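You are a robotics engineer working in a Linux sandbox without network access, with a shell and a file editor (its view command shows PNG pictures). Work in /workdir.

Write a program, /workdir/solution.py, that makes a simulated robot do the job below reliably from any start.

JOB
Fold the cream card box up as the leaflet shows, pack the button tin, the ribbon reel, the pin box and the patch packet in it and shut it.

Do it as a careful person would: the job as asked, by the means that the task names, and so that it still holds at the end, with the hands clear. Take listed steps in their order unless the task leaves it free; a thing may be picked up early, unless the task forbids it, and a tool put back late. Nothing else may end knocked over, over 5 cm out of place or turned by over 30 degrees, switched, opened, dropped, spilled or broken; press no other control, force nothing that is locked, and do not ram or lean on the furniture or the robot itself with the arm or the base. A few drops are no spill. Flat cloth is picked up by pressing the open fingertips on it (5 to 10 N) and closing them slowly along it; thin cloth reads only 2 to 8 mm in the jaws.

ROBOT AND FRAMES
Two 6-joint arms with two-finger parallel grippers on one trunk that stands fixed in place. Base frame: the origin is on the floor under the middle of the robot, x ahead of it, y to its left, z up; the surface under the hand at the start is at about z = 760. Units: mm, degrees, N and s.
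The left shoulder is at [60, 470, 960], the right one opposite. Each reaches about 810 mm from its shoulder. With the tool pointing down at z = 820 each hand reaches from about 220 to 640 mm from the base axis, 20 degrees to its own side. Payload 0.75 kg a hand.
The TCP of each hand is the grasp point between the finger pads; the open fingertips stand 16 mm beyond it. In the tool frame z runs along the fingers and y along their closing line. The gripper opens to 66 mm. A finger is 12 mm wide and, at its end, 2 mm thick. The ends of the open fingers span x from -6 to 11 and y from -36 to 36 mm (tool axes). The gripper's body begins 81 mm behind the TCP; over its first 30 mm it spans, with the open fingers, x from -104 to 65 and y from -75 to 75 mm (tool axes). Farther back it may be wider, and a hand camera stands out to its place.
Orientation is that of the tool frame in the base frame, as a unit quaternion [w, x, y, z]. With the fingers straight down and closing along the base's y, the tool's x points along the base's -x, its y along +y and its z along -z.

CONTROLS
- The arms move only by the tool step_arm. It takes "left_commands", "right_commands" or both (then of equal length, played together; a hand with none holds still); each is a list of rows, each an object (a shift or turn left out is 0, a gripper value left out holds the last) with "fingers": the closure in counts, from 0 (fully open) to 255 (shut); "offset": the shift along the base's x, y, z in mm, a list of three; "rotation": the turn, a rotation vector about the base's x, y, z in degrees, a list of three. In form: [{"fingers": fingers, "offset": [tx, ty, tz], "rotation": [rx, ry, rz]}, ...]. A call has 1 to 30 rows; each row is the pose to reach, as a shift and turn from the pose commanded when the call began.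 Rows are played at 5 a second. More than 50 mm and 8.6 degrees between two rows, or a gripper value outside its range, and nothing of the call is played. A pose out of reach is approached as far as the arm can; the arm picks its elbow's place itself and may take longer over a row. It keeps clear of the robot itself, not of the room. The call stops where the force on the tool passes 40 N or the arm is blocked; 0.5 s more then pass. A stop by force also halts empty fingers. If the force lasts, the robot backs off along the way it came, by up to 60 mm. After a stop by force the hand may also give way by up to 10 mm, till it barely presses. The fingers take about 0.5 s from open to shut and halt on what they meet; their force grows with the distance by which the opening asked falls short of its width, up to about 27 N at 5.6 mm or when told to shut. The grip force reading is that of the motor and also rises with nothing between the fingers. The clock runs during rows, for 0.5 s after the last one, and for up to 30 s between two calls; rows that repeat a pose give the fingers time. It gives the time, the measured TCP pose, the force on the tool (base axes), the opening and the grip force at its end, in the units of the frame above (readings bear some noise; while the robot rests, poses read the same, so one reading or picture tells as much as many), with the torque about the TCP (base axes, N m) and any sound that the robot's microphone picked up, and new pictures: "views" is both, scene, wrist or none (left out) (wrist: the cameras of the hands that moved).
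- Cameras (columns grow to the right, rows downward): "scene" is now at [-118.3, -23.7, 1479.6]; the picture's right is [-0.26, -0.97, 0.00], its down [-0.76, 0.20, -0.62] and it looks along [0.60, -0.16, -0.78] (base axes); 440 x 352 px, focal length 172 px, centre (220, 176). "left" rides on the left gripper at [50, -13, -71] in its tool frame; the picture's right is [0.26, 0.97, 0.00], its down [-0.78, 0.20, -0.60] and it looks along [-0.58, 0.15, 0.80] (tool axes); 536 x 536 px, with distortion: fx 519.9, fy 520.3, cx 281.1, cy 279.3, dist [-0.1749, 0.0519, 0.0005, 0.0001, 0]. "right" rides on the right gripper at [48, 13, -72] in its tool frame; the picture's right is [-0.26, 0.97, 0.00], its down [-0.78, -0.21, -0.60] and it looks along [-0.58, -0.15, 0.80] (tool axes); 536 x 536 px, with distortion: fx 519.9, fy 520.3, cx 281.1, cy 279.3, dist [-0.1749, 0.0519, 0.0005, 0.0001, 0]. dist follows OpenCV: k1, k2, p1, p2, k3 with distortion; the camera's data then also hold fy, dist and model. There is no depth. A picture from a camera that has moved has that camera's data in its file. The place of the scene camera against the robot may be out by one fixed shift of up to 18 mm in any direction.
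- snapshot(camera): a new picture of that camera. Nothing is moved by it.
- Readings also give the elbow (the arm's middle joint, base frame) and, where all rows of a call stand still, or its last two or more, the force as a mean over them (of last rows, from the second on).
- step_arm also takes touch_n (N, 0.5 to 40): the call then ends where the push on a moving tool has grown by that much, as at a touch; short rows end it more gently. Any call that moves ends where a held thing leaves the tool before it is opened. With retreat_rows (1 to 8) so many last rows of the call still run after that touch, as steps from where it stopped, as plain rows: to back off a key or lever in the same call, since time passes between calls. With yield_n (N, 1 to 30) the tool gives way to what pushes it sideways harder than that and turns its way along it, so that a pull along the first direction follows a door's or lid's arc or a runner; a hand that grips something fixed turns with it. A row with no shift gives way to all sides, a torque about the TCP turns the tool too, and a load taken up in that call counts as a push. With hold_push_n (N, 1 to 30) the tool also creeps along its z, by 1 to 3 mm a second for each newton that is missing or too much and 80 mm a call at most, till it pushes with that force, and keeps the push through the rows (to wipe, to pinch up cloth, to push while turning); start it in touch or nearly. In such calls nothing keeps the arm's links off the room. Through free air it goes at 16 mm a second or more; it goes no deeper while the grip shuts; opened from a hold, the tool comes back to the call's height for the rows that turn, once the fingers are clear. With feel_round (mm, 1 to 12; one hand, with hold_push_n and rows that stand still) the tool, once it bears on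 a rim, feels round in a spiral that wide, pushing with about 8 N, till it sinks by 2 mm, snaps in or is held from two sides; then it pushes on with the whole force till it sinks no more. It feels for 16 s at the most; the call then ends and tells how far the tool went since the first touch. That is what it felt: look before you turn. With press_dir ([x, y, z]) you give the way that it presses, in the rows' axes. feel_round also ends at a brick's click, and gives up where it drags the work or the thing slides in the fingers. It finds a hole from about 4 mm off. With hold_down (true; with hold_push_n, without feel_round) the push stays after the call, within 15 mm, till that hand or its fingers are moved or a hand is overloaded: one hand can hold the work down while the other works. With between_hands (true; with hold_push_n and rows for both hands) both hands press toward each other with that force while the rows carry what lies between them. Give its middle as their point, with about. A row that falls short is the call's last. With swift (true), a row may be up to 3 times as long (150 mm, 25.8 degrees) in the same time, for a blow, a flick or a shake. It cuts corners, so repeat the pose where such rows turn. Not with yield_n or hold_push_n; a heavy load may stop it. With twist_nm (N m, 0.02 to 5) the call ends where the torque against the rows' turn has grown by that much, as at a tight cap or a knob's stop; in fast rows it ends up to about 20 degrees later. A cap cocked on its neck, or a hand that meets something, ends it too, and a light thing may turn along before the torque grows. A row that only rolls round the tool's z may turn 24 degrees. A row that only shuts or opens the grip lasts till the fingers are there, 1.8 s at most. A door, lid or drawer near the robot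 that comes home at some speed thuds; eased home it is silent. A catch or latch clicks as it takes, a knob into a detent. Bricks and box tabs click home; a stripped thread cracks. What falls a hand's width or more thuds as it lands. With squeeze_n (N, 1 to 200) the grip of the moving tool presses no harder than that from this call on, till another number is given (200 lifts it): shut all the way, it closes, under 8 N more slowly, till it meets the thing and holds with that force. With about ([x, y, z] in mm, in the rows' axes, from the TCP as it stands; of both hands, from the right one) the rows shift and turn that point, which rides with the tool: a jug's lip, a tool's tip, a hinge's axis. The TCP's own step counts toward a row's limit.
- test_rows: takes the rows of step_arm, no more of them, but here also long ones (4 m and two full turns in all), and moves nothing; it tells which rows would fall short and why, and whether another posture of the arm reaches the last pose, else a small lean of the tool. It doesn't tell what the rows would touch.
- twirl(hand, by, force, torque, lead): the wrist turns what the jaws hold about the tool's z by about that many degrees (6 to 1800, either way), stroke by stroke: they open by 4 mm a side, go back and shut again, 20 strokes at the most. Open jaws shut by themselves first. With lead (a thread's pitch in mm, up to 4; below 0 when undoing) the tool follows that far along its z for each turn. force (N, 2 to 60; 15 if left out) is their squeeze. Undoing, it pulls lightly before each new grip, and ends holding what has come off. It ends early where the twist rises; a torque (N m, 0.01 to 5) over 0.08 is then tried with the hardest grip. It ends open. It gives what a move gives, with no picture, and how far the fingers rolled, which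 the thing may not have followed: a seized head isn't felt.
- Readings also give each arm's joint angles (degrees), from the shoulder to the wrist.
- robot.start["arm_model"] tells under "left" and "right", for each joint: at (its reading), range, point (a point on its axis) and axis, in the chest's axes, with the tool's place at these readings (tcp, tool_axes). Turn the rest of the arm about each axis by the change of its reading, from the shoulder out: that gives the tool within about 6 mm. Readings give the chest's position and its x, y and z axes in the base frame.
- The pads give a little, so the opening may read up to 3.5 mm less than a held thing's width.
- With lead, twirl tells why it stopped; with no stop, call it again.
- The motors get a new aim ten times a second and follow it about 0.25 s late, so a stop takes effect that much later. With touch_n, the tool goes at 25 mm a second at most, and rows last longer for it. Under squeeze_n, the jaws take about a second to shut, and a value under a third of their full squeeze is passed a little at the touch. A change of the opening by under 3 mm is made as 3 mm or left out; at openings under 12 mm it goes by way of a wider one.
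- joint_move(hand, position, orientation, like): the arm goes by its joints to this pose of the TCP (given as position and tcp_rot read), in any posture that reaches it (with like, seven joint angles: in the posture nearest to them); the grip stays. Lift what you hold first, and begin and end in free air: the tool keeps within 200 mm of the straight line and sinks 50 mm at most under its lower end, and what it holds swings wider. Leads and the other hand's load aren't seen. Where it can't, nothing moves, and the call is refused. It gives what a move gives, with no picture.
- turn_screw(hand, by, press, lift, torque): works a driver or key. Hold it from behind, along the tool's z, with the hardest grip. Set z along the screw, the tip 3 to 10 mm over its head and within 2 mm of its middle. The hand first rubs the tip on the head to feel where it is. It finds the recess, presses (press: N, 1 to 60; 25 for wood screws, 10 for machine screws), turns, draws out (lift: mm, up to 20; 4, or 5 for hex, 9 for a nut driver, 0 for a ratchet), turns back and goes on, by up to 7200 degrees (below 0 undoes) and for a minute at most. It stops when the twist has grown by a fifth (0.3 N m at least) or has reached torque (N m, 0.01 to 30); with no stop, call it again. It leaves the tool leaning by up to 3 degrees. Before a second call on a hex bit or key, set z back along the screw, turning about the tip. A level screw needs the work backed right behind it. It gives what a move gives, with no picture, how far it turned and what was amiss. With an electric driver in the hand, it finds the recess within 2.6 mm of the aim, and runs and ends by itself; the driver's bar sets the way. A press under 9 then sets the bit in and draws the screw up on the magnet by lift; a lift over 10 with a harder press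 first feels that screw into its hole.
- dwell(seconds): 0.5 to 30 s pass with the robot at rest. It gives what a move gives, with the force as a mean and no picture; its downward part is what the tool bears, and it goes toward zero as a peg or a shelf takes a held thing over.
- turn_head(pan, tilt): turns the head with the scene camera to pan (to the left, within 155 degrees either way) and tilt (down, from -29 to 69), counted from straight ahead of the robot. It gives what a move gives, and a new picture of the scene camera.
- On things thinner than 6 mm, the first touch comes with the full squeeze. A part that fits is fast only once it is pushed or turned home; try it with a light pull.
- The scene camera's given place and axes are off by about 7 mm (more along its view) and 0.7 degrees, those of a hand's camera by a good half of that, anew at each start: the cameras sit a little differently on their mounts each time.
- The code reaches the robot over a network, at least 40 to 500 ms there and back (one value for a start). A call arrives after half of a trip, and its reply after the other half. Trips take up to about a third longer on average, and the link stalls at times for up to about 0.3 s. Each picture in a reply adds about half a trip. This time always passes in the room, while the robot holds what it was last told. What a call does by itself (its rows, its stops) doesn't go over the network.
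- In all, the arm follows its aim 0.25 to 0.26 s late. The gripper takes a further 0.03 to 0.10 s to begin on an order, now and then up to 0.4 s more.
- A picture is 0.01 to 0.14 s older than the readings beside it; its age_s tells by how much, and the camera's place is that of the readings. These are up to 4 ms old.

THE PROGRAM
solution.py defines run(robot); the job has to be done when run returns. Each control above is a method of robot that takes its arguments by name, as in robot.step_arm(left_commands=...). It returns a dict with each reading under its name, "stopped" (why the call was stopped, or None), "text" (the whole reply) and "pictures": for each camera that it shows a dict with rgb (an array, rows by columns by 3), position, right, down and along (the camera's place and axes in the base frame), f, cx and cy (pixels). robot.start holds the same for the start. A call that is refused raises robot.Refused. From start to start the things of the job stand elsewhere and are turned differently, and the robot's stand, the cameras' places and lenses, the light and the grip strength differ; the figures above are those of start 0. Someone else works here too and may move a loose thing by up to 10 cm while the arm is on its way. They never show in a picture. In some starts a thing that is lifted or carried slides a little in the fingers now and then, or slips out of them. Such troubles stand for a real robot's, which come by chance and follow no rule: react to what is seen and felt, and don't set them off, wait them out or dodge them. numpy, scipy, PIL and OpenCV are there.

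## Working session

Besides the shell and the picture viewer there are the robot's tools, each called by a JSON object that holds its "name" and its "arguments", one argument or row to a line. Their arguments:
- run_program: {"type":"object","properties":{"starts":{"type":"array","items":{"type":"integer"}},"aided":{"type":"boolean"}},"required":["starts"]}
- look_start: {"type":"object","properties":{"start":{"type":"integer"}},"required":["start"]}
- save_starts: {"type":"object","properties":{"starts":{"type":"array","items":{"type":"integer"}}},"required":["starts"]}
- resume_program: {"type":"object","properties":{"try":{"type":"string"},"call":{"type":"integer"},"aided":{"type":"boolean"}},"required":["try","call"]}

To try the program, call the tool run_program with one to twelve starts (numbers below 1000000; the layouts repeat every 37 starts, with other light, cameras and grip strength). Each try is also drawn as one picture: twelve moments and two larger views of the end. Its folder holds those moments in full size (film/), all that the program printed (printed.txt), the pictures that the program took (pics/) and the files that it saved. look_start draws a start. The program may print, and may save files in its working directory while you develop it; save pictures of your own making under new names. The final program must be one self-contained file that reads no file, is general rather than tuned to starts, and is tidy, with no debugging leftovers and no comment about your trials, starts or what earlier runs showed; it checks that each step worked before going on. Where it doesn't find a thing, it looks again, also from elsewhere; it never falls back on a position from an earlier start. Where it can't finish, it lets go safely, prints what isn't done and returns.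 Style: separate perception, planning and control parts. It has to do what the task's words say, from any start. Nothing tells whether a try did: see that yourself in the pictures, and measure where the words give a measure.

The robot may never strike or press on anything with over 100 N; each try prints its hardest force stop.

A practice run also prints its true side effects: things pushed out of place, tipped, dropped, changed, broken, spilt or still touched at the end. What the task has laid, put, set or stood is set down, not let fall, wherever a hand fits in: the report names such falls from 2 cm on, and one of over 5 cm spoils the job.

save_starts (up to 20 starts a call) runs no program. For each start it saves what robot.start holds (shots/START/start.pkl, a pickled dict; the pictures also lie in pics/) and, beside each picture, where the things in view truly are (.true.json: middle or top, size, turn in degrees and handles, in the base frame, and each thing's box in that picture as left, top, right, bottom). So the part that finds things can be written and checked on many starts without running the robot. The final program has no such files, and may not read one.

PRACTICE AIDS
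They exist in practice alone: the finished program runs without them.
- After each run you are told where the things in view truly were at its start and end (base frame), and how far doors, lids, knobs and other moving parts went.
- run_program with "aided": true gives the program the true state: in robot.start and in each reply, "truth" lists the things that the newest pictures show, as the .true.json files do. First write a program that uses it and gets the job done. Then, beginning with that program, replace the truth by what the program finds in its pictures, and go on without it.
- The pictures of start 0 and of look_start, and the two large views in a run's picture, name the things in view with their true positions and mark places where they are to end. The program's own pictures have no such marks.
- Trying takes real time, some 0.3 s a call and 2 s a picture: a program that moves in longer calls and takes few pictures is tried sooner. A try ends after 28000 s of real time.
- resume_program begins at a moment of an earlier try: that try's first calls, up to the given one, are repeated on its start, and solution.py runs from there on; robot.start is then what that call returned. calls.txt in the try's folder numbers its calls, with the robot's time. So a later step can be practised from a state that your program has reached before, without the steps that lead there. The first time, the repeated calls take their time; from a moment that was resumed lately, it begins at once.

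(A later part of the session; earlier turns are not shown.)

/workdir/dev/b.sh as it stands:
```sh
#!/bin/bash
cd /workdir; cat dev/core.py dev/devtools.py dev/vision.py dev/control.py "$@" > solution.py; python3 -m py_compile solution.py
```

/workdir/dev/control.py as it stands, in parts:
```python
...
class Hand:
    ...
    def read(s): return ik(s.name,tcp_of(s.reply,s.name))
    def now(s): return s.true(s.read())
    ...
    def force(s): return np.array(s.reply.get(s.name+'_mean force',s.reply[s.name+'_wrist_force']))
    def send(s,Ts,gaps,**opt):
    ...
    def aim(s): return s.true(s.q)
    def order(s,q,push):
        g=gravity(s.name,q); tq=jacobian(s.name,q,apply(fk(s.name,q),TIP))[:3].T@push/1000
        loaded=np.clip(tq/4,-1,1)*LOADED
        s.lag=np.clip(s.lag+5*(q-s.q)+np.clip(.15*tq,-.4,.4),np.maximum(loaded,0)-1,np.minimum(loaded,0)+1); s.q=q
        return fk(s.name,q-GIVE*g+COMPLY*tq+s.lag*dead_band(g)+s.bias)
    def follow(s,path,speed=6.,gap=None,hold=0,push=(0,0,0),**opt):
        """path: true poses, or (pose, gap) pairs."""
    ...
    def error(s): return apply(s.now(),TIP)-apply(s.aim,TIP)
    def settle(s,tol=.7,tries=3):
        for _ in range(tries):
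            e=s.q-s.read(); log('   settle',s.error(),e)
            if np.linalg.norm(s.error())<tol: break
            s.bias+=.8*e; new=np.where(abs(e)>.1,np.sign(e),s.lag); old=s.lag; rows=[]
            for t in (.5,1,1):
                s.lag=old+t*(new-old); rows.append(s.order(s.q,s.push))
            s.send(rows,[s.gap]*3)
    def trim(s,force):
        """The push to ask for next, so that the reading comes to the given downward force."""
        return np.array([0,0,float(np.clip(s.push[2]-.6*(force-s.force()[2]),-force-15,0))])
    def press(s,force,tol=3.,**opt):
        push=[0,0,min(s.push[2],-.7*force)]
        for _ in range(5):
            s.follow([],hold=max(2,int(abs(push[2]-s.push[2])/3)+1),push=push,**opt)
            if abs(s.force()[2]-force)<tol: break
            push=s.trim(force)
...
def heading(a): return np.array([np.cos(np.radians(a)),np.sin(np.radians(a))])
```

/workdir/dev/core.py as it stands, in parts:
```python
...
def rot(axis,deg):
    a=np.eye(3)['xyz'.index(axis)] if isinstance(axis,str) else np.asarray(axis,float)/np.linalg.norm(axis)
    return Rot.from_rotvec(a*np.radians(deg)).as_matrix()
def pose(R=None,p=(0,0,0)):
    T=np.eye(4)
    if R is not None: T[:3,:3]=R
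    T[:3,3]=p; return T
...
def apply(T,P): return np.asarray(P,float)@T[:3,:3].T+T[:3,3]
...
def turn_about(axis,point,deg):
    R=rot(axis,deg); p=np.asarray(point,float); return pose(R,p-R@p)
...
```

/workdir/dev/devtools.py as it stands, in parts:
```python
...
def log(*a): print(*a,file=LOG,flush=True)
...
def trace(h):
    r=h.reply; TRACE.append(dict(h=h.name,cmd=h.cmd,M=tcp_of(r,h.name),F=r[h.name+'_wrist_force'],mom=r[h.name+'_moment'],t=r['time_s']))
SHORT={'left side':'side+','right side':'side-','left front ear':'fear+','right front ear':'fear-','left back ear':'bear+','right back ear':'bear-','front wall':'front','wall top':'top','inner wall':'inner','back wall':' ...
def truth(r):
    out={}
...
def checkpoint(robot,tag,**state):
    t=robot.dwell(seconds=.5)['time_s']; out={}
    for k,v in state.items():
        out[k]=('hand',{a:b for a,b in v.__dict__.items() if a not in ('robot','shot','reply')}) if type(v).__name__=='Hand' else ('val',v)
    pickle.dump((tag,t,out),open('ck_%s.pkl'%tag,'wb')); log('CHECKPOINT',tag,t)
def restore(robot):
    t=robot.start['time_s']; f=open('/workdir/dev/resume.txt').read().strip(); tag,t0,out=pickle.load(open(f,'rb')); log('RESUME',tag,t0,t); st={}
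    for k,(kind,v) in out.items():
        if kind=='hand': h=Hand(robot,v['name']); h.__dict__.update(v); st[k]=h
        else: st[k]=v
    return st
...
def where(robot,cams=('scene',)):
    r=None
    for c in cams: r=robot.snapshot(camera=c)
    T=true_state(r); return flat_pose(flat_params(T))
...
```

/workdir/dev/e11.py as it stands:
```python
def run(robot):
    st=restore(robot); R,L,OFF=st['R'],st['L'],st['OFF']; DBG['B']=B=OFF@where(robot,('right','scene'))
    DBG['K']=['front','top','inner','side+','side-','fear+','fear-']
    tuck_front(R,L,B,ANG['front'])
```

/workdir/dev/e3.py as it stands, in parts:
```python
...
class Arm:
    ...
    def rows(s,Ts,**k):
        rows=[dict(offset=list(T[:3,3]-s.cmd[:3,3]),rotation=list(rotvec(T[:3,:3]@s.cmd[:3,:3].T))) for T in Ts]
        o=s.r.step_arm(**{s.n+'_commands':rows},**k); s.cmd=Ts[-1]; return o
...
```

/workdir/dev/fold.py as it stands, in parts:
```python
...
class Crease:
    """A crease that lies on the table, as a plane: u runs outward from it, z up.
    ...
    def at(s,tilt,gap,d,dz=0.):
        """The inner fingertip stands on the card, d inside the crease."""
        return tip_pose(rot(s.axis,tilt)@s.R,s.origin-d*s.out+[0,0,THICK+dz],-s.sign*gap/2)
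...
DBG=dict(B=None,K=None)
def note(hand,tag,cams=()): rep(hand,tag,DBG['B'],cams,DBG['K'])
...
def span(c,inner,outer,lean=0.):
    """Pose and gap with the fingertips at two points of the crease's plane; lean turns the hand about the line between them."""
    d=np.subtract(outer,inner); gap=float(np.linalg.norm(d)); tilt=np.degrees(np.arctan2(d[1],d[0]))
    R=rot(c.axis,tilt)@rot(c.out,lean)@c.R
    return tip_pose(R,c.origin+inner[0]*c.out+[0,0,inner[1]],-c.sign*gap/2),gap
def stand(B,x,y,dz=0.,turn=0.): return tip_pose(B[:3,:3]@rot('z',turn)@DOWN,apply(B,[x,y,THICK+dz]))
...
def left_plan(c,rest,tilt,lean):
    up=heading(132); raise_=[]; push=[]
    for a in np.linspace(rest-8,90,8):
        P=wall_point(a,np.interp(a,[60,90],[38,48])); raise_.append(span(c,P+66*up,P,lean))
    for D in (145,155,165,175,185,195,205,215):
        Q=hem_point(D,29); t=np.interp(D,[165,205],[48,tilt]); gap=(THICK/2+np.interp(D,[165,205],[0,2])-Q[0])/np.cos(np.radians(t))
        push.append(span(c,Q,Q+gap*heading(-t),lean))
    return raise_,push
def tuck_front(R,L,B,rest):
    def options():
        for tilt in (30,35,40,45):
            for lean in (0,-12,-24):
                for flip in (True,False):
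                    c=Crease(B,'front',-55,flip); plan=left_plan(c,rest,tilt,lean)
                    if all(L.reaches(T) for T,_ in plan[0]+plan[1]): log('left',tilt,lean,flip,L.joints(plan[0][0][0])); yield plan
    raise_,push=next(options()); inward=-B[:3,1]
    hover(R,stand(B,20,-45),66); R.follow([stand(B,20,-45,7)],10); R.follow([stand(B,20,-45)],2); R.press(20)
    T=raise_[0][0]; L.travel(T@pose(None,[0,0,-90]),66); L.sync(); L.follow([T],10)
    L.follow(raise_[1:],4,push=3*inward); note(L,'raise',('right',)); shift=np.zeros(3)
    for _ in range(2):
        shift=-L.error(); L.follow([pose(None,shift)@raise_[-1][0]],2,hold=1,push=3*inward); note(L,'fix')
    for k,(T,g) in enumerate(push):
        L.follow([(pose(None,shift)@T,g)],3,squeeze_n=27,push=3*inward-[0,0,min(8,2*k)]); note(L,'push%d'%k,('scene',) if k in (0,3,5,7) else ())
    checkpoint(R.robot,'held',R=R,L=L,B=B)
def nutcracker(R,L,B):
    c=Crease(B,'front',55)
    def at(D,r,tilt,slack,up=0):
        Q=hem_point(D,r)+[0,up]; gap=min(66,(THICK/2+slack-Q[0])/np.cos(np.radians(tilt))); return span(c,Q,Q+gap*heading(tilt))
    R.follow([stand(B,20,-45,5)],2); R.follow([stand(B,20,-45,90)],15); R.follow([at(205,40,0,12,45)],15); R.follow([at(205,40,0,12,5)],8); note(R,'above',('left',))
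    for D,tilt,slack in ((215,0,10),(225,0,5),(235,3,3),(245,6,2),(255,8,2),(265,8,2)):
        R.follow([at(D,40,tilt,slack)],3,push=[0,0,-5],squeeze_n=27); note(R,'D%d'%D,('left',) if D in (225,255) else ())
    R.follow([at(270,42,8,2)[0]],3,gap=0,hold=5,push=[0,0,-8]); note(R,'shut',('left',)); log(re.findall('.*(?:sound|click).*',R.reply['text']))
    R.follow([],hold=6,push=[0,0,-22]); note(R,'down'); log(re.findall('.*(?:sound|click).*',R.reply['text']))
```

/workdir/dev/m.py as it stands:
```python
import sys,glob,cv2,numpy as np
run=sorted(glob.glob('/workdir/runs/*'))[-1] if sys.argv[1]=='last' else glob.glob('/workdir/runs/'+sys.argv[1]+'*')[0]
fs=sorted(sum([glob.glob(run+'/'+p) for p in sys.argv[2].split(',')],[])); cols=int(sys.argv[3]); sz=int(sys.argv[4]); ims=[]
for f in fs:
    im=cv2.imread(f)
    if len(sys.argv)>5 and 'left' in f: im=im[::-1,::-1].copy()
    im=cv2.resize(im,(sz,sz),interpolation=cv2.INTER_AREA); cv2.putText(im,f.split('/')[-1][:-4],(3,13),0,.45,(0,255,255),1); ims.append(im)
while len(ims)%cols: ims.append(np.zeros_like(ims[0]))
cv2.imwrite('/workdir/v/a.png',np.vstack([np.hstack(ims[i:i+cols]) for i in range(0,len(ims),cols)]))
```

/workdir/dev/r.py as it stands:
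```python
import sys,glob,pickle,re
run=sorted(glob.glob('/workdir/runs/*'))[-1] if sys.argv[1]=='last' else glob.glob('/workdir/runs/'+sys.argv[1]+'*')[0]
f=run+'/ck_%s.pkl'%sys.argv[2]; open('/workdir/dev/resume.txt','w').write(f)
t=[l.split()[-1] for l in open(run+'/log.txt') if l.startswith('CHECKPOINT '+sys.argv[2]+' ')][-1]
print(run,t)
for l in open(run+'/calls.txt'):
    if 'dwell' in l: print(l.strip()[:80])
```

```bash
cd /workdir && cat $(ls -d runs/* | tail -1)/log.txt
```

```text
RESUME dragged 450.2 450.2
left 35 0 True [-65.5  52.9  65.1 -45.5  21.7 146. ]
sync 0.8999999999999773 [ 0.  -0.4 -2.3]
raise [-54.1 95.5 46.4] [-54.1 50.8 95.2] F [-2.7 7.6 -0.7] g66.1/0.0 (-4.9 3.4 -0.2|0.0 0.1 0.5) inner=57.9 front=85.8 top=7.2 fear-=94.8 side-=66.8 fear+=72.5 side+=65.5
fix [-53.2 93.1 50.7] [-53.2 48.4 99.4] F [-2.0 8.8 0.0] g66.1/0.1 (-4.9 3.4 -0.2|0.0 0.1 0.5) inner=57.3 front=89.0 top=7.0 fear-=99.7 side-=67.0 fear+=72.5 side+=65.8
fix [-53.0 91.5 51.1] [-52.9 47.2 100.1] F [1.6 0.3 -0.5] g66.1/0.1 (-4.9 3.4 -0.2|0.1 0.1 0.5) inner=56.9 front=90.4 top=7.0 fear-=101.9 side-=67.2 fear+=72.5 side+=65.9
push0 [-54.4 89.9 54.1] [-54.6 64.2 83.3] F [3.1 -4.4 -2.0] g38.9/0.3 (-5.0 3.0 -0.2|-0.0 0.0 0.7) inner=55.7 front=91.5 top=6.4 fear-=102.3 side-=68.1 fear+=72.5 side+=66.9
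push1 [-54.5 87.4 53.2] [-54.2 59.6 85.4] F [-2.3 7.8 8.1] g42.5/0.1 (-5.0 3.0 -0.3|0.0 -0.0 0.7) inner=55.0 front=94.3 top=6.4 fear-=106.6 side-=68.8 fear+=72.5 side+=67.6
push2 [-55.2 89.6 38.7] [-55.1 58.9 73.2] F [1.2 1.9 4.8] g46.1/1.3 (-5.0 3.1 -0.3|0.0 0.0 0.7) inner=56.9 front=93.3 top=6.8 fear-=105.0 side-=69.6 fear+=72.5 side+=68.4
push3 [-54.9 90.2 37.5] [-54.8 57.8 70.6] F [-0.5 3.2 8.3] g46.4/3.5 (-5.0 3.0 -0.2|0.1 -0.0 0.7) inner=61.4 front=93.5 top=6.9 fear-=107.0 side-=70.4 fear+=72.5 side+=69.4
push4 [-54.9 89.4 38.0] [-54.8 56.4 68.4] F [-0.1 -0.1 11.1] g44.8/4.1 (-5.0 3.1 -0.2|0.1 -0.0 0.7) inner=64.1 front=94.4 top=7.0 fear-=109.4 side-=71.3 fear+=72.5 side+=70.3
push5 [-54.7 88.4 39.5] [-54.7 55.1 67.3] F [0.1 1.1 12.7] g43.4/5.3 (-4.9 3.1 -0.2|0.1 -0.1 0.6) inner=65.5 front=95.3 top=7.1 fear-=111.4 side-=72.1 fear+=72.5 side+=71.2
push6 [-54.8 87.8 41.1] [-54.9 55.2 65.8] F [-0.3 2.2 14.6] g40.9/6.3 (-5.0 3.1 -0.2|0.1 0.1 0.7) inner=67.3 front=95.7 top=7.2 fear-=112.8 side-=72.8 fear+=72.5 side+=71.9
push7 [-54.8 87.4 41.3] [-54.8 56.2 64.8] F [2.3 -2.3 16.5] g39.1/8.1 (-5.0 3.1 -0.1|0.1 0.0 0.7) inner=69.0 front=95.7 top=7.2 fear-=113.7 side-=73.4 fear+=72.5 side+=72.6
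CHECKPOINT held 491.8
```

```bash
cd /workdir && python3 - <<'E'
s=open('dev/control.py').read()
a=s.index('    def settle('); b=s.index('    def trim(')
s=s[:a]+'''    def servo(s,path,speed=3.,tol=1.2,tries=3,limit=28.,**opt):
        """Follows the path, then leans into the remaining error.  Tells whether the hand got there."""
        s.follow(path,speed,**opt); opt.pop('gap',None); opt.pop('hold',None)
        for _ in range(tries):
            if np.linalg.norm(s.error())<tol or np.linalg.norm(s.force())>limit: break
            step=s.q-s.read(); s.extra=step*min(1,5/np.linalg.norm(s.error()))
            s.bias=s.bias+s.extra; s.follow([],hold=1,**opt)
        return np.linalg.norm(s.error())<2*tol
    def relax(s,**opt):
        """Takes the leaning back."""
        start=s.bias; n=int(np.abs(start).max()/.4)+1; rows=[]
        for k in range(n): s.bias=start*(1-(k+1)/n); rows.append(s.order(s.q,s.push))
        s.send(rows,[s.gap]*n,**opt)
'''+s[b:]
open('dev/control.py','w').write(s)
s=open('dev/fold.py').read()
a=s.index("    L.follow(raise_[1:],4"); b=s.index("    checkpoint(R.robot,'held'")
s=s[:a]+'''    L.servo(raise_[1:],4,push=3*inward); note(L,'raise',('right',))
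    for k,w in enumerate(push):
        L.servo([w],squeeze_n=27,push=[0,0,-min(12,4*k)]); note(L,'push%d'%k,('scene',) if k in (0,3,5,7) else ()); log('   ',L.error(),L.bias)
'''+s[b:]
s=s.replace("np.interp(D,[165,205],[0,2])","np.interp(D,[155,185],[0,4])").replace("(145,155,165,175,185,195,205,215)","(148,158,168,178,188,198,208,218)")
open('dev/fold.py','w').write(s)
E
dev/b.sh dev/fold.py dev/e11.py
```

```text
(no output)
```

{"name": "resume_program", "arguments": {
  "try": "034_start19",
  "call": 287,
  "aided": true
}}

```text
start 19: the program ran to its end; ended at 499 s after 43 calls; force stops 0; side effects: kit is still touched; kit inner is still touched; picture: runs/036_start19/film.png
truly, at the start (base frame, mm): cream card box middle [395.0, -300.0, 761.0], turned 180.0 degrees; button tin middle [425.0, 136.0, 774.0], turned -106.0 degrees; cream card box inside top [395.0, -302.0, 763.0], turned 180.0 degrees; ribbon reel middle [319.0, 77.0, 774.0], turned -106.0 degrees; pin box middle [402.0, 53.0, 773.0], turned -106.0 degrees; patch packet middle [342.0, 160.0, 774.0], turned -106.0 degrees; cream card box left side middle [517.0, -300.0, 761.0], turned to -0.0 degrees (shut 90.0, open 0.0); cream card box front wall middle [395.0, -183.0, 761.0], turned to -0.0 degrees (shut 90.0, open 0.0); cream card box back wall middle [395.0, -418.0, 761.0], turned to -0.0 degrees (shut 90.0, open 0.0); cream card box left front ear middle [517.0, -183.0, 761.0], turned to -0.0 degrees (shut 90.0, open 0.0); cream card box wall top middle [395.0, -154.0, 761.0], turned to 0.0 degrees (shut 90.0, open 0.0); cream card box left back ear middle [517.0, -417.0, 761.0], turned to 0.0 degrees (shut 90.0, open 0.0); cream card box right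 side middle [273.0, -300.0, 761.0], turned to 0.0 degrees (shut 90.0, open 0.0); leaflet middle [673.0, -370.0, 893.0], turned -97.0 degrees; cream card box inner wall middle [395.0, -126.0, 761.0], turned to 0.0 degrees (shut 90.0, open 0.0); wooden tray middle [372.0, 107.0, 766.0], turned -106.0 degrees
truly, at the end (base frame, mm): cream card box middle [355.0, -280.0, 761.0], turned -177.0 degrees; button tin middle [425.0, 136.0, 774.0], turned -106.0 degrees; cream card box inside top [355.0, -282.0, 763.0], turned -177.0 degrees; ribbon reel middle [319.0, 77.0, 774.0], turned -106.0 degrees; pin box middle [402.0, 53.0, 773.0], turned -106.0 degrees; patch packet middle [342.0, 160.0, 774.0], turned -106.0 degrees; cream card box inner wall middle [352.0, -219.0, 816.0], turned to 79.8 degrees (shut 90.0, open 0.0); cream card box front wall middle [350.0, -190.0, 787.0], turned to 94.0 degrees (shut 90.0, open 0.0); cream card box left back ear middle [433.0, -371.0, 791.0], turned to 76.3 degrees (shut 90.0, open 0.0); cream card box back wall middle [361.0, -397.0, 761.0], turned to 0.0 degrees (shut 90.0, open 0.0); cream card box left side middle [456.0, -274.0, 787.0], turned to 80.2 degrees (shut 90.0, open 0.0); cream card box right side middle [254.0, -285.0, 787.0], turned to 80.2 degrees (shut 90.0, open 0.0); cream card box right back ear middle [287.0, -379.0, 791.0], turned to 75.4 degrees (shut 90.0, open 0.0); cream card box lid middle [367.0, -509.0, 761.0], turned to -0.0 degrees (shut 90.0, open 0.0); cream card box left lid wing middle [479.0, -506.0, 762.0], turned to 0.0 degrees (shut 90.0, open 0.0); cream card box right lid wing middle [256.0, -518.0, 762.0], turned to 0.0 degrees (shut 90.0, open 0.0)
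truly, parts that move: cream card box left side turns from 90 (shut) to 0 (open) degrees: -0 at the start, -0 to 80.2 on the way, 80.2 at the end; cream card box front wall turns from 90 (shut) to 0 (open) degrees: -0 at the start, -0 to 95.4 on the way, 94 at the end; cream card box back wall turns from 90 (shut) to 0 (open) degrees: -0 at the start, -0 to -0 on the way, 0 at the end; cream card box left front ear turns from 90 (shut) to 0 (open) degrees: -0 at the start, -0 to 105 on the way, 105 at the end; cream card box wall top turns from 90 (shut) to 0 (open) degrees: 0 at the start, 0 to 0 on the way, 0 at the end; cream card box left back ear turns from 90 (shut) to 0 (open) degrees: 0 at the start, 0 to 76.3 on the way, 76.3 at the end; cream card box right side turns from 90 (shut) to 0 (open) degrees: 0 at the start, 0 to 80.2 on the way, 80.2 at the end; cream card box inner wall turns from 90 (shut) to 0 (open) degrees: 0 at the start, 0 to 79.8 on the way, 79.8 at the end
```

```bash
cd /workdir && cat $(ls -d runs/* | tail -1)/log.txt
```

```text
RESUME dragged 450.2 450.2
left 30 -24 False [ -74.4   52.    69.7   62.8   15.9 -145. ]
sync 0.8999999999999773 [-3.4 -0.9 -4. ]
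raise [-53.1 48.8 96.9] [-53.5 92.7 47.5] F [1.7 1.4 -1.7] g66.1/0.1 (-4.7 3.3 -0.1|-0.0 0.1 0.5) inner=56.5 front=48.5 fear-=104.1 side-=67.4 fear+=72.5 side+=66.2
push0 [-55.2 63.5 88.3] [-55.0 89.7 58.0] F [0.1 -0.5 0.5] g40.1/0.8 (-4.8 3.2 -0.3|-0.0 -0.0 0.6) inner=54.7 front=93.9 fear-=104.1 side-=68.9 fear+=72.5 side+=67.7
    [ 0.  -3.1 12.1] [-0.3  0.2 -0.  -0.   0.1 -0.3]
push1 [-55.1 63.3 72.4] [-55.2 92.9 39.4] F [-0.7 4.2 8.6] g44.3/3.7 (-4.8 3.2 -0.3|0.0 0.1 0.6) inner=61.0 front=91.6 fear-=104.1 side-=70.2 fear+=72.5 side+=69.1
    [-0.1 -0.6  0.9] [-0.3  0.4 -0.3 -1.1  0.4  1.2]
push2 [-55.1 61.3 68.7] [-55.1 95.1 32.8] F [2.3 -4.3 14.3] g49.3/6.5 (-4.7 3.2 -0.3|-0.0 -0.1 0.6) inner=67.2 front=92.5 fear-=104.1 side-=71.9 fear+=72.5 side+=71.0
    [-0.1 -0.2  1.4] [-0.2  0.2  0.9 -0.5  0.1  1.5]
push3 [-55.4 57.7 64.8] [-55.3 94.4 30.6] F [3.6 -8.7 21.4] g50.2/9.1 (-4.9 3.3 -0.3|-0.0 -0.1 0.6) inner=72.2 front=95.4 fear-=104.1 side-=74.9 fear+=72.5 side+=74.3
    [-0.2 -2.7  1.7] [-0.   1.2  0.8 -0.6 -0.1  1.9]
push4 [-55.3 58.1 62.4] [-55.5 96.8 32.1] F [1.4 -1.2 24.4] g49.1/9.1 (-4.9 3.5 -0.2|-0.1 0.0 0.5) inner=76.4 front=94.9 fear-=104.1 side-=76.9 fear+=72.5 side+=76.6
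    [-0.3 -1.7  4.4] [-0.   2.5  0.3 -1.   1.2  2.6]
push5 [-54.9 57.7 61.1] [-54.7 95.0 36.1] F [0.4 -4.1 28.6] g44.8/8.4 (-4.8 3.4 -0.2|0.0 -0.0 0.4) inner=77.3 front=94.8 fear-=104.1 side-=78.4 fear+=72.5 side+=78.2
    [ 0.3 -3.2  8.3] [-0.   2.7  0.6 -0.8  1.1  2.4]
push6 [-55.2 58.8 60.4] [-55.1 95.4 37.9] F [1.6 -3.1 28.0] g43.0/10.4 (-5.0 3.4 -0.2|-0.0 -0.1 0.4) inner=79.1 front=94.0 fear-=104.1 side-=79.2 fear+=72.5 side+=79.1
    [-0.  -3.4 11.8] [ 0.   3.3  0.  -1.1  1.6  2.8]
push7 [-55.2 58.3 59.9] [-54.7 91.4 39.1] F [2.2 -9.5 30.3] g39.1/10.7 (-4.9 3.5 -0.3|-0.0 -0.1 0.4) inner=79.8 front=94.1 fear-=104.1 side-=79.8 fear+=72.5 side+=79.7
    [ 0.4 -6.9 15.8] [ 0.   3.3  0.  -1.1  1.6  2.8]
CHECKPOINT held 499.3
```

```bash
cd /workdir && python3 - <<'E'
s=open('dev/fold.py').read()
a=s.index("    R.follow([stand(B,20,-45,5)],2); R.follow([stand(B,20,-45,90)],15); R.follow([at(205")
s=s[:a]+'''    R.follow([stand(B,20,-45,5)],2); R.follow([stand(B,20,-45,120)],15); R.follow([at(180,41,0,12,45)],15); R.follow([at(180,41,0,12,5)],8); note(R,'above',('left',))
    for D,tilt,slack in ((185,0,12),(195,0,12),(205,0,12),(215,0,10),(225,0,5),(235,3,3),(245,6,2),(255,8,2),(265,8,2)):
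        ok=R.servo([at(D,41,tilt,slack)],3,push=[0,0,-8],squeeze_n=27); note(R,'D%d'%D,('left','right') if D in (195,225,255) else ())
        if D==205: L.relax(); note(L,'left')
    R.follow([at(270,42,8,2)[0]],3,gap=0,hold=5,push=[0,0,-8]); note(R,'shut',('left',)); log(re.findall('.*(?:sound|click).*',R.reply['text']))
    checkpoint(R.robot,'clamp',R=R,L=L,B=B)
    R.follow([],hold=6,push=[0,0,-22]); note(R,'down'); log(re.findall('.*(?:sound|click).*',R.reply['text']))
'''
open('dev/fold.py','w').write(s)
s=open('dev/devtools.py').read()
s=s.replace("    r=h.reply; TRACE","    r=h.reply\n    for l in re.findall('.*(?:sound|click|hear).*',r['text']): log('SOUND',l[:100])\n    TRACE")
open('dev/devtools.py','w').write(s)
open('dev/e11.py','w').write('''def run(robot):
    st=restore(robot); R,L,B=st['R'],st['L'],st['B']; DBG['B']=B; where(robot,('right','scene'))
    DBG['K']=['front','top','inner','side+','side-','fear+','fear-']
    nutcracker(R,L,B)
    R.relax(); R.follow([],gap=40,hold=3); R.follow([pose(None,[0,0,100])@R.aim],10); L.follow([L.aim@pose(None,[0,0,-100])],10); note(R,'up',('left','right','scene'))
''')
E
dev/b.sh dev/fold.py dev/e11.py; python3 dev/r.py 036 held | tail -1
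```

```text
330 499.3 s dwell
```

{"name": "resume_program", "arguments": {
  "try": "036_start19",
  "call": 330,
  "aided": true
}}

```text
start 19: the program ran to its end; ended at 562 s after 59 calls; force stops 0; side effects: kit front is still touched; kit inner is still touched; kit right dust is still touched; picture: runs/037_start19/film.png
truly, at the start (base frame, mm): cream card box middle [395.0, -300.0, 761.0], turned 180.0 degrees; button tin middle [425.0, 136.0, 774.0], turned -106.0 degrees; cream card box inside top [395.0, -302.0, 763.0], turned 180.0 degrees; ribbon reel middle [319.0, 77.0, 774.0], turned -106.0 degrees; pin box middle [402.0, 53.0, 773.0], turned -106.0 degrees; patch packet middle [342.0, 160.0, 774.0], turned -106.0 degrees; cream card box left side middle [517.0, -300.0, 761.0], turned to -0.0 degrees (shut 90.0, open 0.0); cream card box front wall middle [395.0, -183.0, 761.0], turned to -0.0 degrees (shut 90.0, open 0.0); cream card box back wall middle [395.0, -418.0, 761.0], turned to -0.0 degrees (shut 90.0, open 0.0); cream card box left front ear middle [517.0, -183.0, 761.0], turned to -0.0 degrees (shut 90.0, open 0.0); cream card box wall top middle [395.0, -154.0, 761.0], turned to 0.0 degrees (shut 90.0, open 0.0); cream card box left back ear middle [517.0, -417.0, 761.0], turned to 0.0 degrees (shut 90.0, open 0.0); cream card box right side middle [273.0, -300.0, 761.0], turned to 0.0 degrees (shut 90.0, open 0.0); leaflet middle [673.0, -370.0, 893.0], turned -97.0 degrees; cream card box inner wall middle [395.0, -126.0, 761.0], turned to 0.0 degrees (shut 90.0, open 0.0); wooden tray middle [372.0, 107.0, 766.0], turned -106.0 degrees
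truly, at the end (base frame, mm): cream card box middle [310.0, -239.0, 844.0], turned -179.0 degrees; cream card box inside top [311.0, -241.0, 845.0], turned -179.0 degrees; ribbon reel middle [319.0, 77.0, 774.0], turned -106.0 degrees; patch packet middle [342.0, 160.0, 774.0], turned -106.0 degrees; cream card box right front ear middle [250.0, -156.0, 897.0], turned to 89.4 degrees (shut 90.0, open 0.0); cream card box front wall middle [317.0, -151.0, 880.0], turned to 88.5 degrees (shut 90.0, open 0.0); cream card box inner wall middle [319.0, -170.0, 888.0], turned to 105.9 degrees (shut 90.0, open 0.0); cream card box wall top middle [323.0, -156.0, 907.0], turned to 40.5 degrees (shut 90.0, open 0.0); cream card box left side middle [412.0, -240.0, 846.0], turned to 86.2 degrees (shut 90.0, open 0.0); cream card box right side middle [221.0, -244.0, 891.0], turned to 86.3 degrees (shut 90.0, open 0.0); cream card box left back ear middle [385.0, -335.0, 842.0], turned to 76.1 degrees (shut 90.0, open 0.0); cream card box right back ear middle [247.0, -338.0, 874.0], turned to 75.2 degrees (shut 90.0, open 0.0); cream card box back wall middle [309.0, -355.0, 828.0], turned to -2.2 degrees (shut 90.0, open 0.0); cream card box left lid wing middle [416.0, -466.0, 781.0], turned to 0.1 degrees (shut 90.0, open 0.0); cream card box lid middle [307.0, -465.0, 807.0], turned to -1.3 degrees (shut 90.0, open 0.0); wooden tray middle [372.0, 107.0, 766.0], turned -106.0 degrees
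truly, parts that move: cream card box left side turns from 90 (shut) to 0 (open) degrees: -0 at the start, -0 to 89.9 on the way, 86.2 at the end; cream card box front wall turns from 90 (shut) to 0 (open) degrees: -0 at the start, -0 to 95.7 on the way, 88.5 at the end; cream card box back wall turns from 90 (shut) to 0 (open) degrees: -0 at the start, -2.2 to -0 on the way, -2.2 at the end; cream card box left front ear turns from 90 (shut) to 0 (open) degrees: -0 at the start, -0 to 119.4 on the way, 119.4 at the end; cream card box wall top turns from 90 (shut) to 0 (open) degrees: 0 at the start, 0 to 59.5 on the way, 40.5 at the end; cream card box left back ear turns from 90 (shut) to 0 (open) degrees: 0 at the start, 0 to 76.3 on the way, 76.1 at the end; cream card box right side turns from 90 (shut) to 0 (open) degrees: 0 at the start, 0 to 89 on the way, 86.3 at the end; cream card box inner wall turns from 90 (shut) to 0 (open) degrees: 0 at the start, 0 to 128.9 on the way, 105.9 at the end
```

```bash
cd /workdir && cat $(ls -d runs/* | tail -1)/log.txt;  python3 dev/m.py last 'd*_left.jpg,d*_right.jpg' 5 300
```

```text
RESUME held 499.3 499.3
above [55.3 49.7 66.4] [55.3 105.7 66.4] F [0.6 0.5 1.8] g56.0/0.1 (-5.0 3.3 -0.1|-0.0 0.0 0.4) inner=82.5 front=92.6 side+=83.8 side-=83.5 fear-=116.8 top=15.4
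D185 [53.3 48.9 52.6] [53.2 104.9 52.3] F [-2.0 -0.7 -0.6] g56.0/0.0 (-5.0 3.4 -0.2|0.0 0.0 0.4) inner=84.8 front=92.0 side+=85.3 side-=84.9 fear-=116.1 top=15.7
D195 [54.7 48.9 49.3] [54.8 104.9 49.3] F [1.9 0.6 0.9] g56.0/0.0 (-5.0 3.3 -0.1|-0.0 0.1 0.5) inner=87.2 front=91.4 side+=86.9 side-=86.3 fear-=115.0 top=16.2
D205 [54.3 51.4 44.9] [54.8 105.2 44.7] F [-10.0 -7.7 25.7] g53.8/2.8 (-5.0 3.4 -0.3|0.0 -0.0 0.5) inner=93.3 front=91.4 side+=89.9 side-=89.0 fear-=113.4 top=15.8
left [-57.4 76.5 20.2] [-57.3 105.8 4.7] F [-0.2 -0.5 5.2] g33.1/3.2 (-6.2 16.0 0.5|-0.0 0.1 -0.4) inner=128.8 front=90.3 side+=87.1 side-=87.1 fear-=89.8 top=20.5
D215 [52.4 56.5 28.2] [52.2 103.5 27.9] F [1.6 1.6 -2.7] g47.0/0.1 (-7.8 15.6 0.2|0.1 -0.0 -1.2) inner=128.8 front=90.3 side+=87.1 side-=87.1 fear-=89.8 top=19.8
D225 [55.6 60.2 31.5] [55.5 98.5 31.7] F [2.9 2.1 -2.2] g38.3/0.1 (-11.0 13.1 0.1|0.1 0.0 -3.5) inner=128.8 front=90.3 side+=87.1 side-=87.1 fear-=89.8 top=20.1
D235 [54.2 64.4 25.4] [54.4 95.1 27.0] F [-2.1 -1.4 0.6] g30.8/0.8 (-13.9 11.0 0.2|-0.0 0.1 -5.3) inner=128.9 front=90.3 side+=87.1 side-=87.1 fear-=89.8 top=20.5
STOP stopped in row 2 (right hand): the held thing left the tool;
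D245 [55.6 71.0 23.6] [55.5 95.1 26.3] F [1.2 1.9 -0.7] g24.3/2.9 (-9.3 8.2 0.0|0.1 0.0 -2.9) inner=128.0 front=90.4 side+=87.4 side-=87.4 fear-=89.9 top=24.8
D255 [56.3 78.1 21.6] [56.2 95.7 24.2] F [-0.7 -0.3 10.4] g17.8/5.1 (-7.1 7.0 -0.1|0.1 0.1 -1.5) inner=124.6 front=90.5 side+=87.8 side-=87.8 fear-=89.9 top=41.2
D265 [55.5 83.4 17.9] [55.5 95.4 19.6] F [-2.0 -2.6 9.6] g12.1/18.5 (-6.8 7.2 -0.1|-0.0 0.1 -1.3) inner=124.5 front=90.6 side+=88.0 side-=88.0 fear-=90.0 top=50.3
shut [55.8 85.9 17.1] [55.9 95.2 18.4] F [-2.5 -3.9 12.8] g9.4/25.8 (-6.9 7.1 -0.3|0.0 0.1 -1.3) inner=121.0 front=90.5 side+=88.1 side-=88.1 fear-=90.0 top=58.4
[]
CHECKPOINT clamp 551.0
down [55.9 85.7 17.0] [56.0 95.1 18.3] F [-0.6 -2.0 21.5] g9.4/25.7 (-6.8 7.1 -0.2|0.0 0.2 -1.3) inner=120.2 front=90.5 side+=88.1 side-=88.1 fear-=90.0 top=59.3
[]
up [58.8 75.4 121.8] [58.4 115.3 127.9] F [0.0 0.2 -2.5] g40.3/0.2 (-48.0 46.6 82.3|7.7 13.1 -2.1) inner=105.9 front=88.5 side+=86.2 side-=86.3 fear-=89.4 top=40.5
```

View /workdir/v/a.png

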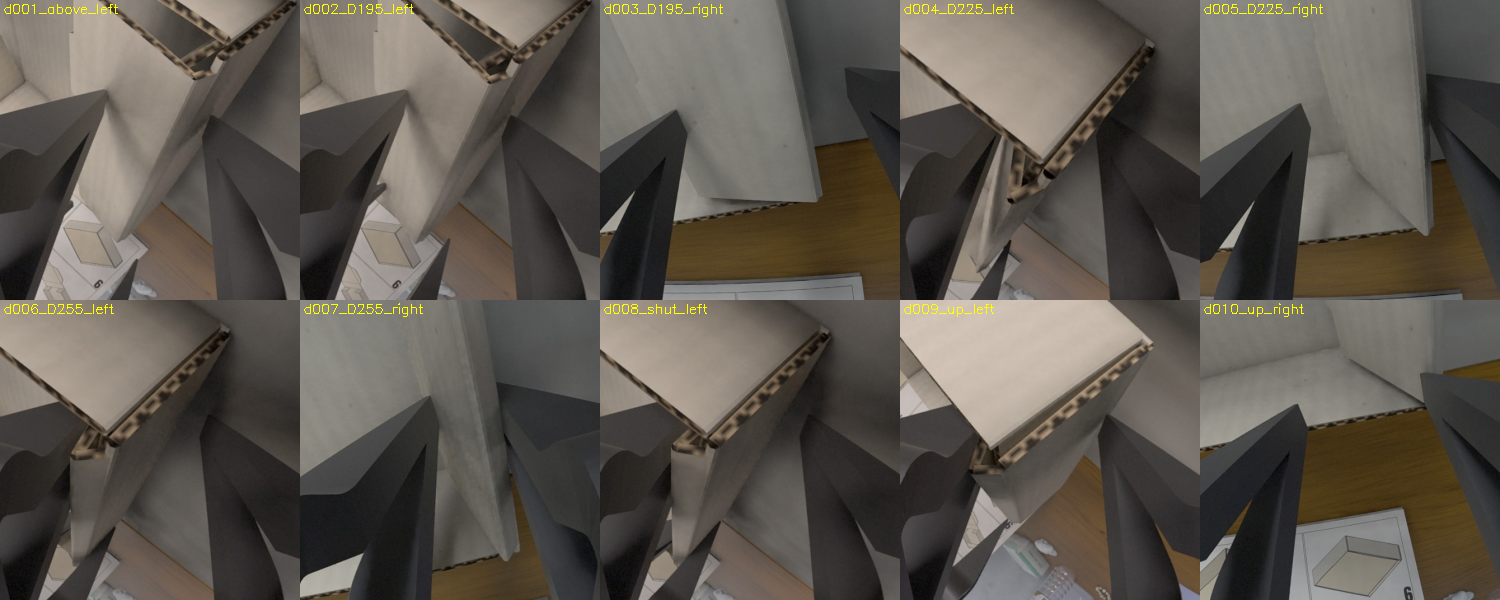

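```bash
cd /workdir && cat > dev/e11.py <<'E'
def run(robot):
    st=restore(robot); R,L,B=st['R'],st['L'],st['B']; DBG['B']=B; B1=where(robot,('right','left'))
    DBG['K']=['front','top','inner','side+','side-','fear+','fear-']
    B=B@pose(rot('z',-1.3),[-2,3.7,0]); DBG['B']=B
    L.follow([L.now()@pose(None,[0,0,-3])],4); L.follow([L.aim@pose(None,[0,0,-80])],10); note(L,'out')
    c=Crease(B,'front',-55,False)
    def at(z): 
        T=span(c,np.array([-14,z]),np.array([-14,z])+heading(-48),-24)[0]; return T
    L.follow([(at(85),0)],10); L.servo([at(58)],4); note(L,'above',('left','right'))
    for f in (8,14,20,26,32):
        L.press(f,2); note(L,'f%d'%f)
    note(L,'p',('left','right'))
    for t in (4,8,12):
        R.follow([turn_about(c.axis,apply(B,[55,93,18]),4)@R.aim],2,push=[0,0,-15]); note(R,'tilt%d'%t)
    R.follow([],gap=30,hold=3); note(R,'open',('right',))
    L.follow([at(90)],4); note(L,'up',('left','right'))
E
dev/b.sh dev/fold.py dev/e11.py; python3 dev/r.py 037 clamp | tail -1
```

```text
381 551.0 s dwell
```

{"name": "resume_program", "arguments": {
  "try": "037_start19",
  "call": 381,
  "aided": true
}}

```text
start 19: the program ran to its end; ended at 589 s after 36 calls; force stops 0; side effects: kit front is still touched; picture: runs/038_start19/film.png
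truly, at the start (base frame, mm): cream card box middle [395.0, -300.0, 761.0], turned 180.0 degrees; button tin middle [425.0, 136.0, 774.0], turned -106.0 degrees; cream card box inside top [395.0, -302.0, 763.0], turned 180.0 degrees; ribbon reel middle [319.0, 77.0, 774.0], turned -106.0 degrees; pin box middle [402.0, 53.0, 773.0], turned -106.0 degrees; patch packet middle [342.0, 160.0, 774.0], turned -106.0 degrees; cream card box left side middle [517.0, -300.0, 761.0], turned to -0.0 degrees (shut 90.0, open 0.0); cream card box front wall middle [395.0, -183.0, 761.0], turned to -0.0 degrees (shut 90.0, open 0.0); cream card box back wall middle [395.0, -418.0, 761.0], turned to -0.0 degrees (shut 90.0, open 0.0); cream card box left front ear middle [517.0, -183.0, 761.0], turned to -0.0 degrees (shut 90.0, open 0.0); cream card box wall top middle [395.0, -154.0, 761.0], turned to 0.0 degrees (shut 90.0, open 0.0); cream card box left back ear middle [517.0, -417.0, 761.0], turned to 0.0 degrees (shut 90.0, open 0.0); cream card box right side middle [273.0, -300.0, 761.0], turned to 0.0 degrees (shut 90.0, open 0.0); leaflet middle [673.0, -370.0, 893.0], turned -97.0 degrees; cream card box inner wall middle [395.0, -126.0, 761.0], turned to 0.0 degrees (shut 90.0, open 0.0); wooden tray middle [372.0, 107.0, 766.0], turned -106.0 degrees
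truly, at the end (base frame, mm): cream card box middle [343.0, -271.0, 762.0], turned 176.0 degrees; button tin middle [425.0, 136.0, 774.0], turned -106.0 degrees; cream card box inside top [343.0, -273.0, 763.0], turned 176.0 degrees; pin box middle [402.0, 53.0, 773.0], turned -106.0 degrees; cream card box right front ear middle [282.0, -178.0, 788.0], turned to 89.6 degrees (shut 90.0, open 0.0); cream card box inner wall middle [349.0, -186.0, 788.0], turned to 93.4 degrees (shut 90.0, open 0.0); cream card box front wall middle [349.0, -179.0, 787.0], turned to 89.4 degrees (shut 90.0, open 0.0); cream card box wall top middle [349.0, -183.0, 813.0], turned to 85.8 degrees (shut 90.0, open 0.0); cream card box left side middle [440.0, -277.0, 787.0], turned to 89.0 degrees (shut 90.0, open 0.0); cream card box right side middle [246.0, -264.0, 787.0], turned to 89.0 degrees (shut 90.0, open 0.0); cream card box left back ear middle [406.0, -370.0, 788.0], turned to 76.1 degrees (shut 90.0, open 0.0); cream card box right back ear middle [268.0, -362.0, 787.0], turned to 75.2 degrees (shut 90.0, open 0.0); cream card box back wall middle [335.0, -388.0, 762.0], turned to -0.0 degrees (shut 90.0, open 0.0); wooden tray middle [372.0, 107.0, 766.0], turned -106.0 degrees; leaflet middle [673.0, -370.0, 893.0], turned -97.0 degrees; cream card box lid middle [328.0, -500.0, 761.0], turned to 0.0 degrees (shut 90.0, open 0.0)
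truly, parts that move: cream card box left side turns from 90 (shut) to 0 (open) degrees: -0 at the start, -0 to 89.9 on the way, 89 at the end; cream card box front wall turns from 90 (shut) to 0 (open) degrees: -0 at the start, -0 to 94 on the way, 89.4 at the end; cream card box back wall turns from 90 (shut) to 0 (open) degrees: -0 at the start, -1.1 to -0 on the way, -0 at the end; cream card box left front ear turns from 90 (shut) to 0 (open) degrees: -0 at the start, -0 to -0 on the way, -0 at the end; cream card box wall top turns from 90 (shut) to 0 (open) degrees: 0 at the start, 0 to 85.8 on the way, 85.8 at the end; cream card box left back ear turns from 90 (shut) to 0 (open) degrees: 0 at the start, 0 to 76.3 on the way, 76.1 at the end; cream card box right side turns from 90 (shut) to 0 (open) degrees: 0 at the start, 0 to 89 on the way, 89 at the end; cream card box inner wall turns from 90 (shut) to 0 (open) degrees: 0 at the start, 0 to 128.9 on the way, 93.4 at the end
```

```bash
cd /workdir && cat $(ls -d runs/* | tail -1)/log.txt;  python3 dev/m.py last 'd*_left.jpg,d*_right.jpg' 4 330
```

```text
RESUME clamp 551.0 551.0
out [-90.6 98.2 108.5] [-90.8 129.6 89.9] F [1.3 -6.5 -0.2] g36.5/0.0 (-4.8 3.4 -0.3|0.0 0.1 0.0) fear-=90.0 inner=120.3 front=90.5 top=59.2 side+=88.1 side-=88.1
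above [-53.5 77.1 62.1] [-53.5 77.1 62.1] F [0.6 -0.7 1.2] g0.0/8.5 (-4.7 3.4 -0.2|-0.0 0.0 0.1) fear-=90.0 inner=120.0 front=90.5 top=59.5 side+=88.1 side-=88.1
f8 [-53.8 78.6 57.7] [-53.8 78.6 57.7] F [1.6 -1.8 8.3] g0.0/8.9 (-4.7 3.4 -0.2|-0.0 0.0 0.1) fear-=90.0 inner=119.9 front=90.5 top=59.5 side+=88.1 side-=88.1
f14 [-53.8 78.6 57.6] [-53.8 78.6 57.6] F [-0.9 -2.5 13.4] g0.0/8.4 (-4.7 3.4 -0.2|-0.0 0.0 0.1) fear-=90.0 inner=119.7 front=90.5 top=59.7 side+=88.0 side-=88.1
f20 [-53.8 79.1 57.5] [-53.8 79.1 57.5] F [2.6 -8.2 18.8] g0.0/8.5 (-4.8 3.6 0.1|-0.1 0.0 0.0) fear-=90.0 inner=119.4 front=90.5 top=60.1 side+=88.0 side-=88.1
f26 [-53.8 79.8 57.3] [-53.8 79.8 57.3] F [2.7 -11.6 25.6] g0.0/8.4 (-5.0 4.1 0.1|-0.1 0.0 0.1) fear-=90.0 inner=119.0 front=90.5 top=60.5 side+=88.0 side-=88.0
f32 [-53.8 80.2 57.1] [-53.8 80.2 57.1] F [3.7 -13.7 30.3] g0.0/8.7 (-5.1 4.5 0.1|-0.1 0.0 -0.1) fear-=90.0 inner=118.6 front=90.5 top=60.9 side+=88.0 side-=88.0
p [-53.8 80.2 57.1] [-53.8 80.2 57.1] F [3.7 -13.7 30.3] g0.0/8.7 (-5.1 4.5 0.1|-0.1 0.0 -0.1) fear-=90.0 inner=118.6 front=90.5 top=61.0 side+=88.0 side-=88.0
tilt4 [55.6 85.3 16.0] [55.5 96.5 18.4] F [-0.8 0.0 17.9] g11.5/32.6 (-5.3 4.7 -0.1|-0.1 0.1 -0.1) fear-=89.9 inner=114.2 front=90.4 top=65.7 side+=88.1 side-=88.1
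tilt8 [55.6 85.2 14.9] [55.6 98.9 18.8] F [1.5 2.6 16.1] g14.2/32.8 (-5.6 5.1 -0.1|-0.1 0.1 -0.3) fear-=89.9 inner=111.4 front=90.4 top=68.6 side+=88.3 side-=88.3
tilt12 [55.6 85.4 13.7] [55.5 101.3 19.4] F [2.7 3.4 14.2] g16.9/32.8 (-5.9 5.2 -0.1|-0.1 0.1 -0.3) fear-=90.0 inner=108.4 front=90.5 top=71.8 side+=88.4 side-=88.4
SOUND heard: click, click
open [52.0 76.1 4.9] [50.9 104.4 15.0] F [0.5 1.9 0.0] g30.1/0.4 (-6.1 5.4 1.2|-0.8 0.0 -0.3) fear-=89.6 inner=95.4 front=89.5 top=84.3 side+=88.9 side-=88.9
up [-56.0 89.5 54.6] [-56.0 89.5 54.6] F [1.2 -2.7 0.2] g0.0/8.7 (-14.6 8.9 0.1|-0.1 0.0 -5.1) fear-=89.6 inner=93.4 front=89.4 top=85.8 side+=89.0 side-=89.0
```

```bash
cd /workdir && sed -n '/^def run/,$p' runs/029_start19/solution.py; cat runs/029_start19/log.txt | cut -c1-220; sed -n '/^def run/,$p' runs/028_start19/solution.py
```

```text
def run(robot):
    st=restore(robot); R,L,OFF=st['R'],st['L'],st['OFF']; B=OFF@where(robot,('left','scene'))
    L.go(look_pose('left',apply(B,[-230,230,110]),apply(B,[0,95,35]),[0,0,1]))
    crease(R,lambda B:Crease(B,'top',links=[(6.7,.5,0),(49.1,.5,0)],top=50),['top','inner'],160,OFF); note(R,'hem',('left',))
    checkpoint(robot,'hem',R=R,L=L,OFF=OFF); s=ANG['top']+ANG['inner']
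    crease(R,lambda B:Crease(B,'front',links=[(51.1,1,0),(6.7,0,s/2),(3,0,s/2)],top=50),['front'],100,OFF,wide=16,d0=5.5,tries=4); DBG['K']=None; note(R,'wall',('left',))
    checkpoint(robot,'wall',R=R,L=L,OFF=OFF)
RESUME ears 252.0 252.0
--- ['top', 'inner']
d3 | 0 g-2.2 N23 P+3 | 13 g-0.7 N19 P+5 | 33 g-1.1 N26 P+3 | 52 g-3.3 N20 P+6 => got None rest 15.7 moved [-2.3 -2.7  0.2]
STOP stopped in row 8 (right hand): the held thing left the tool;
d9 | 16 g+2.2 N22 P+1 | 36 g-0.4 N22 P-1 | 56 g-1.6 N25 P-4 | 73 g-4.5 N12 P+4 => got None rest 32.0 moved [-1.5 -3.6  0.3]
d16 | 60 g+0.3 N19 P+3 | 81 g+1.9 N22 P+2 | 105 g-1.8 N23 P+2 | 125 g-2.1 N23 P+5 | 141 g-0.6 N25 P+3 | 154 g-1.2 N26 P+3 => got 160 rest 80.0 moved [-3.2 -1.   0. ]
hem [3.1 129.6 85.9] [2.2 195.5 86.4] F [-0.5 0.2 -2.5] g65.9/0.0 (-7.9 2.3 0.1|-0.1 0.0 0.5) inner=70.6 top=9.4
CHECKPOINT hem 332.2
--- ['front']
sync 0.8999999999999773 [ 3.1 -0.9  3.9]
d6 | 0 g+0.8 N23 P+5 | 12 g-1.9 N24 P+2 | 35 g-2.1 N20 P+4 | 53 g-2.6 N22 P+3 => got 55 rest 22.8 moved [-1.1 -1.5  0.1]
d13 | 23 g+2.8 N22 P+3 | 47 g+0.2 N21 P+2 | 65 g-0.2 N19 P+5 | 82 g+0.6 N26 P+5 => got 88 rest 37.9 moved [-2.1 -3.7  0.2]
d23 | 67 g-0.6 N24 P-1 | 83 g+1.8 N22 P+1 | 97 g-1.6 N18 P+5 => got 100 rest 35.9 moved [-1.7 -8.6  0.9]
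wall [-1.0 70.1 79.6] [-1.2 135.8 79.4] F [-0.4 0.2 -2.7] g65.7/0.1 (-6.4 -5.4 0.1|-0.1 0.1 1.4) bear+=76.4 side+=65.8 inner=63.9 top=9.0 front=35.9 bear-=75.5 fear-=76.0 fear+=72.5 side-=67.5
CHECKPOINT wall 404.3
def run(robot):
    st=restore(robot); R,L,OFF=st['R'],st['L'],st['OFF']; B=OFF@where(robot,('left','scene'))
    for sx,sy,name,side in ((1,1,'fear+','side+'),(-1,1,'fear-','side-'),(-1,-1,'bear-','side-'),(1,-1,'bear+','side+')):
        DBG['K']=[name,side]; DBG['B']=B
        fold_ear(R,B,sx,sy); B1=OFF@where(robot,('right','scene')); log(name,DBG['line'],'=> rest',ANG[name],ANG[side],'moved',flat_params(B1)-flat_params(B)); B=B1
    note(R,'up',('left',))
    checkpoint(robot,'ears',R=R,L=L,OFF=OFF)
```

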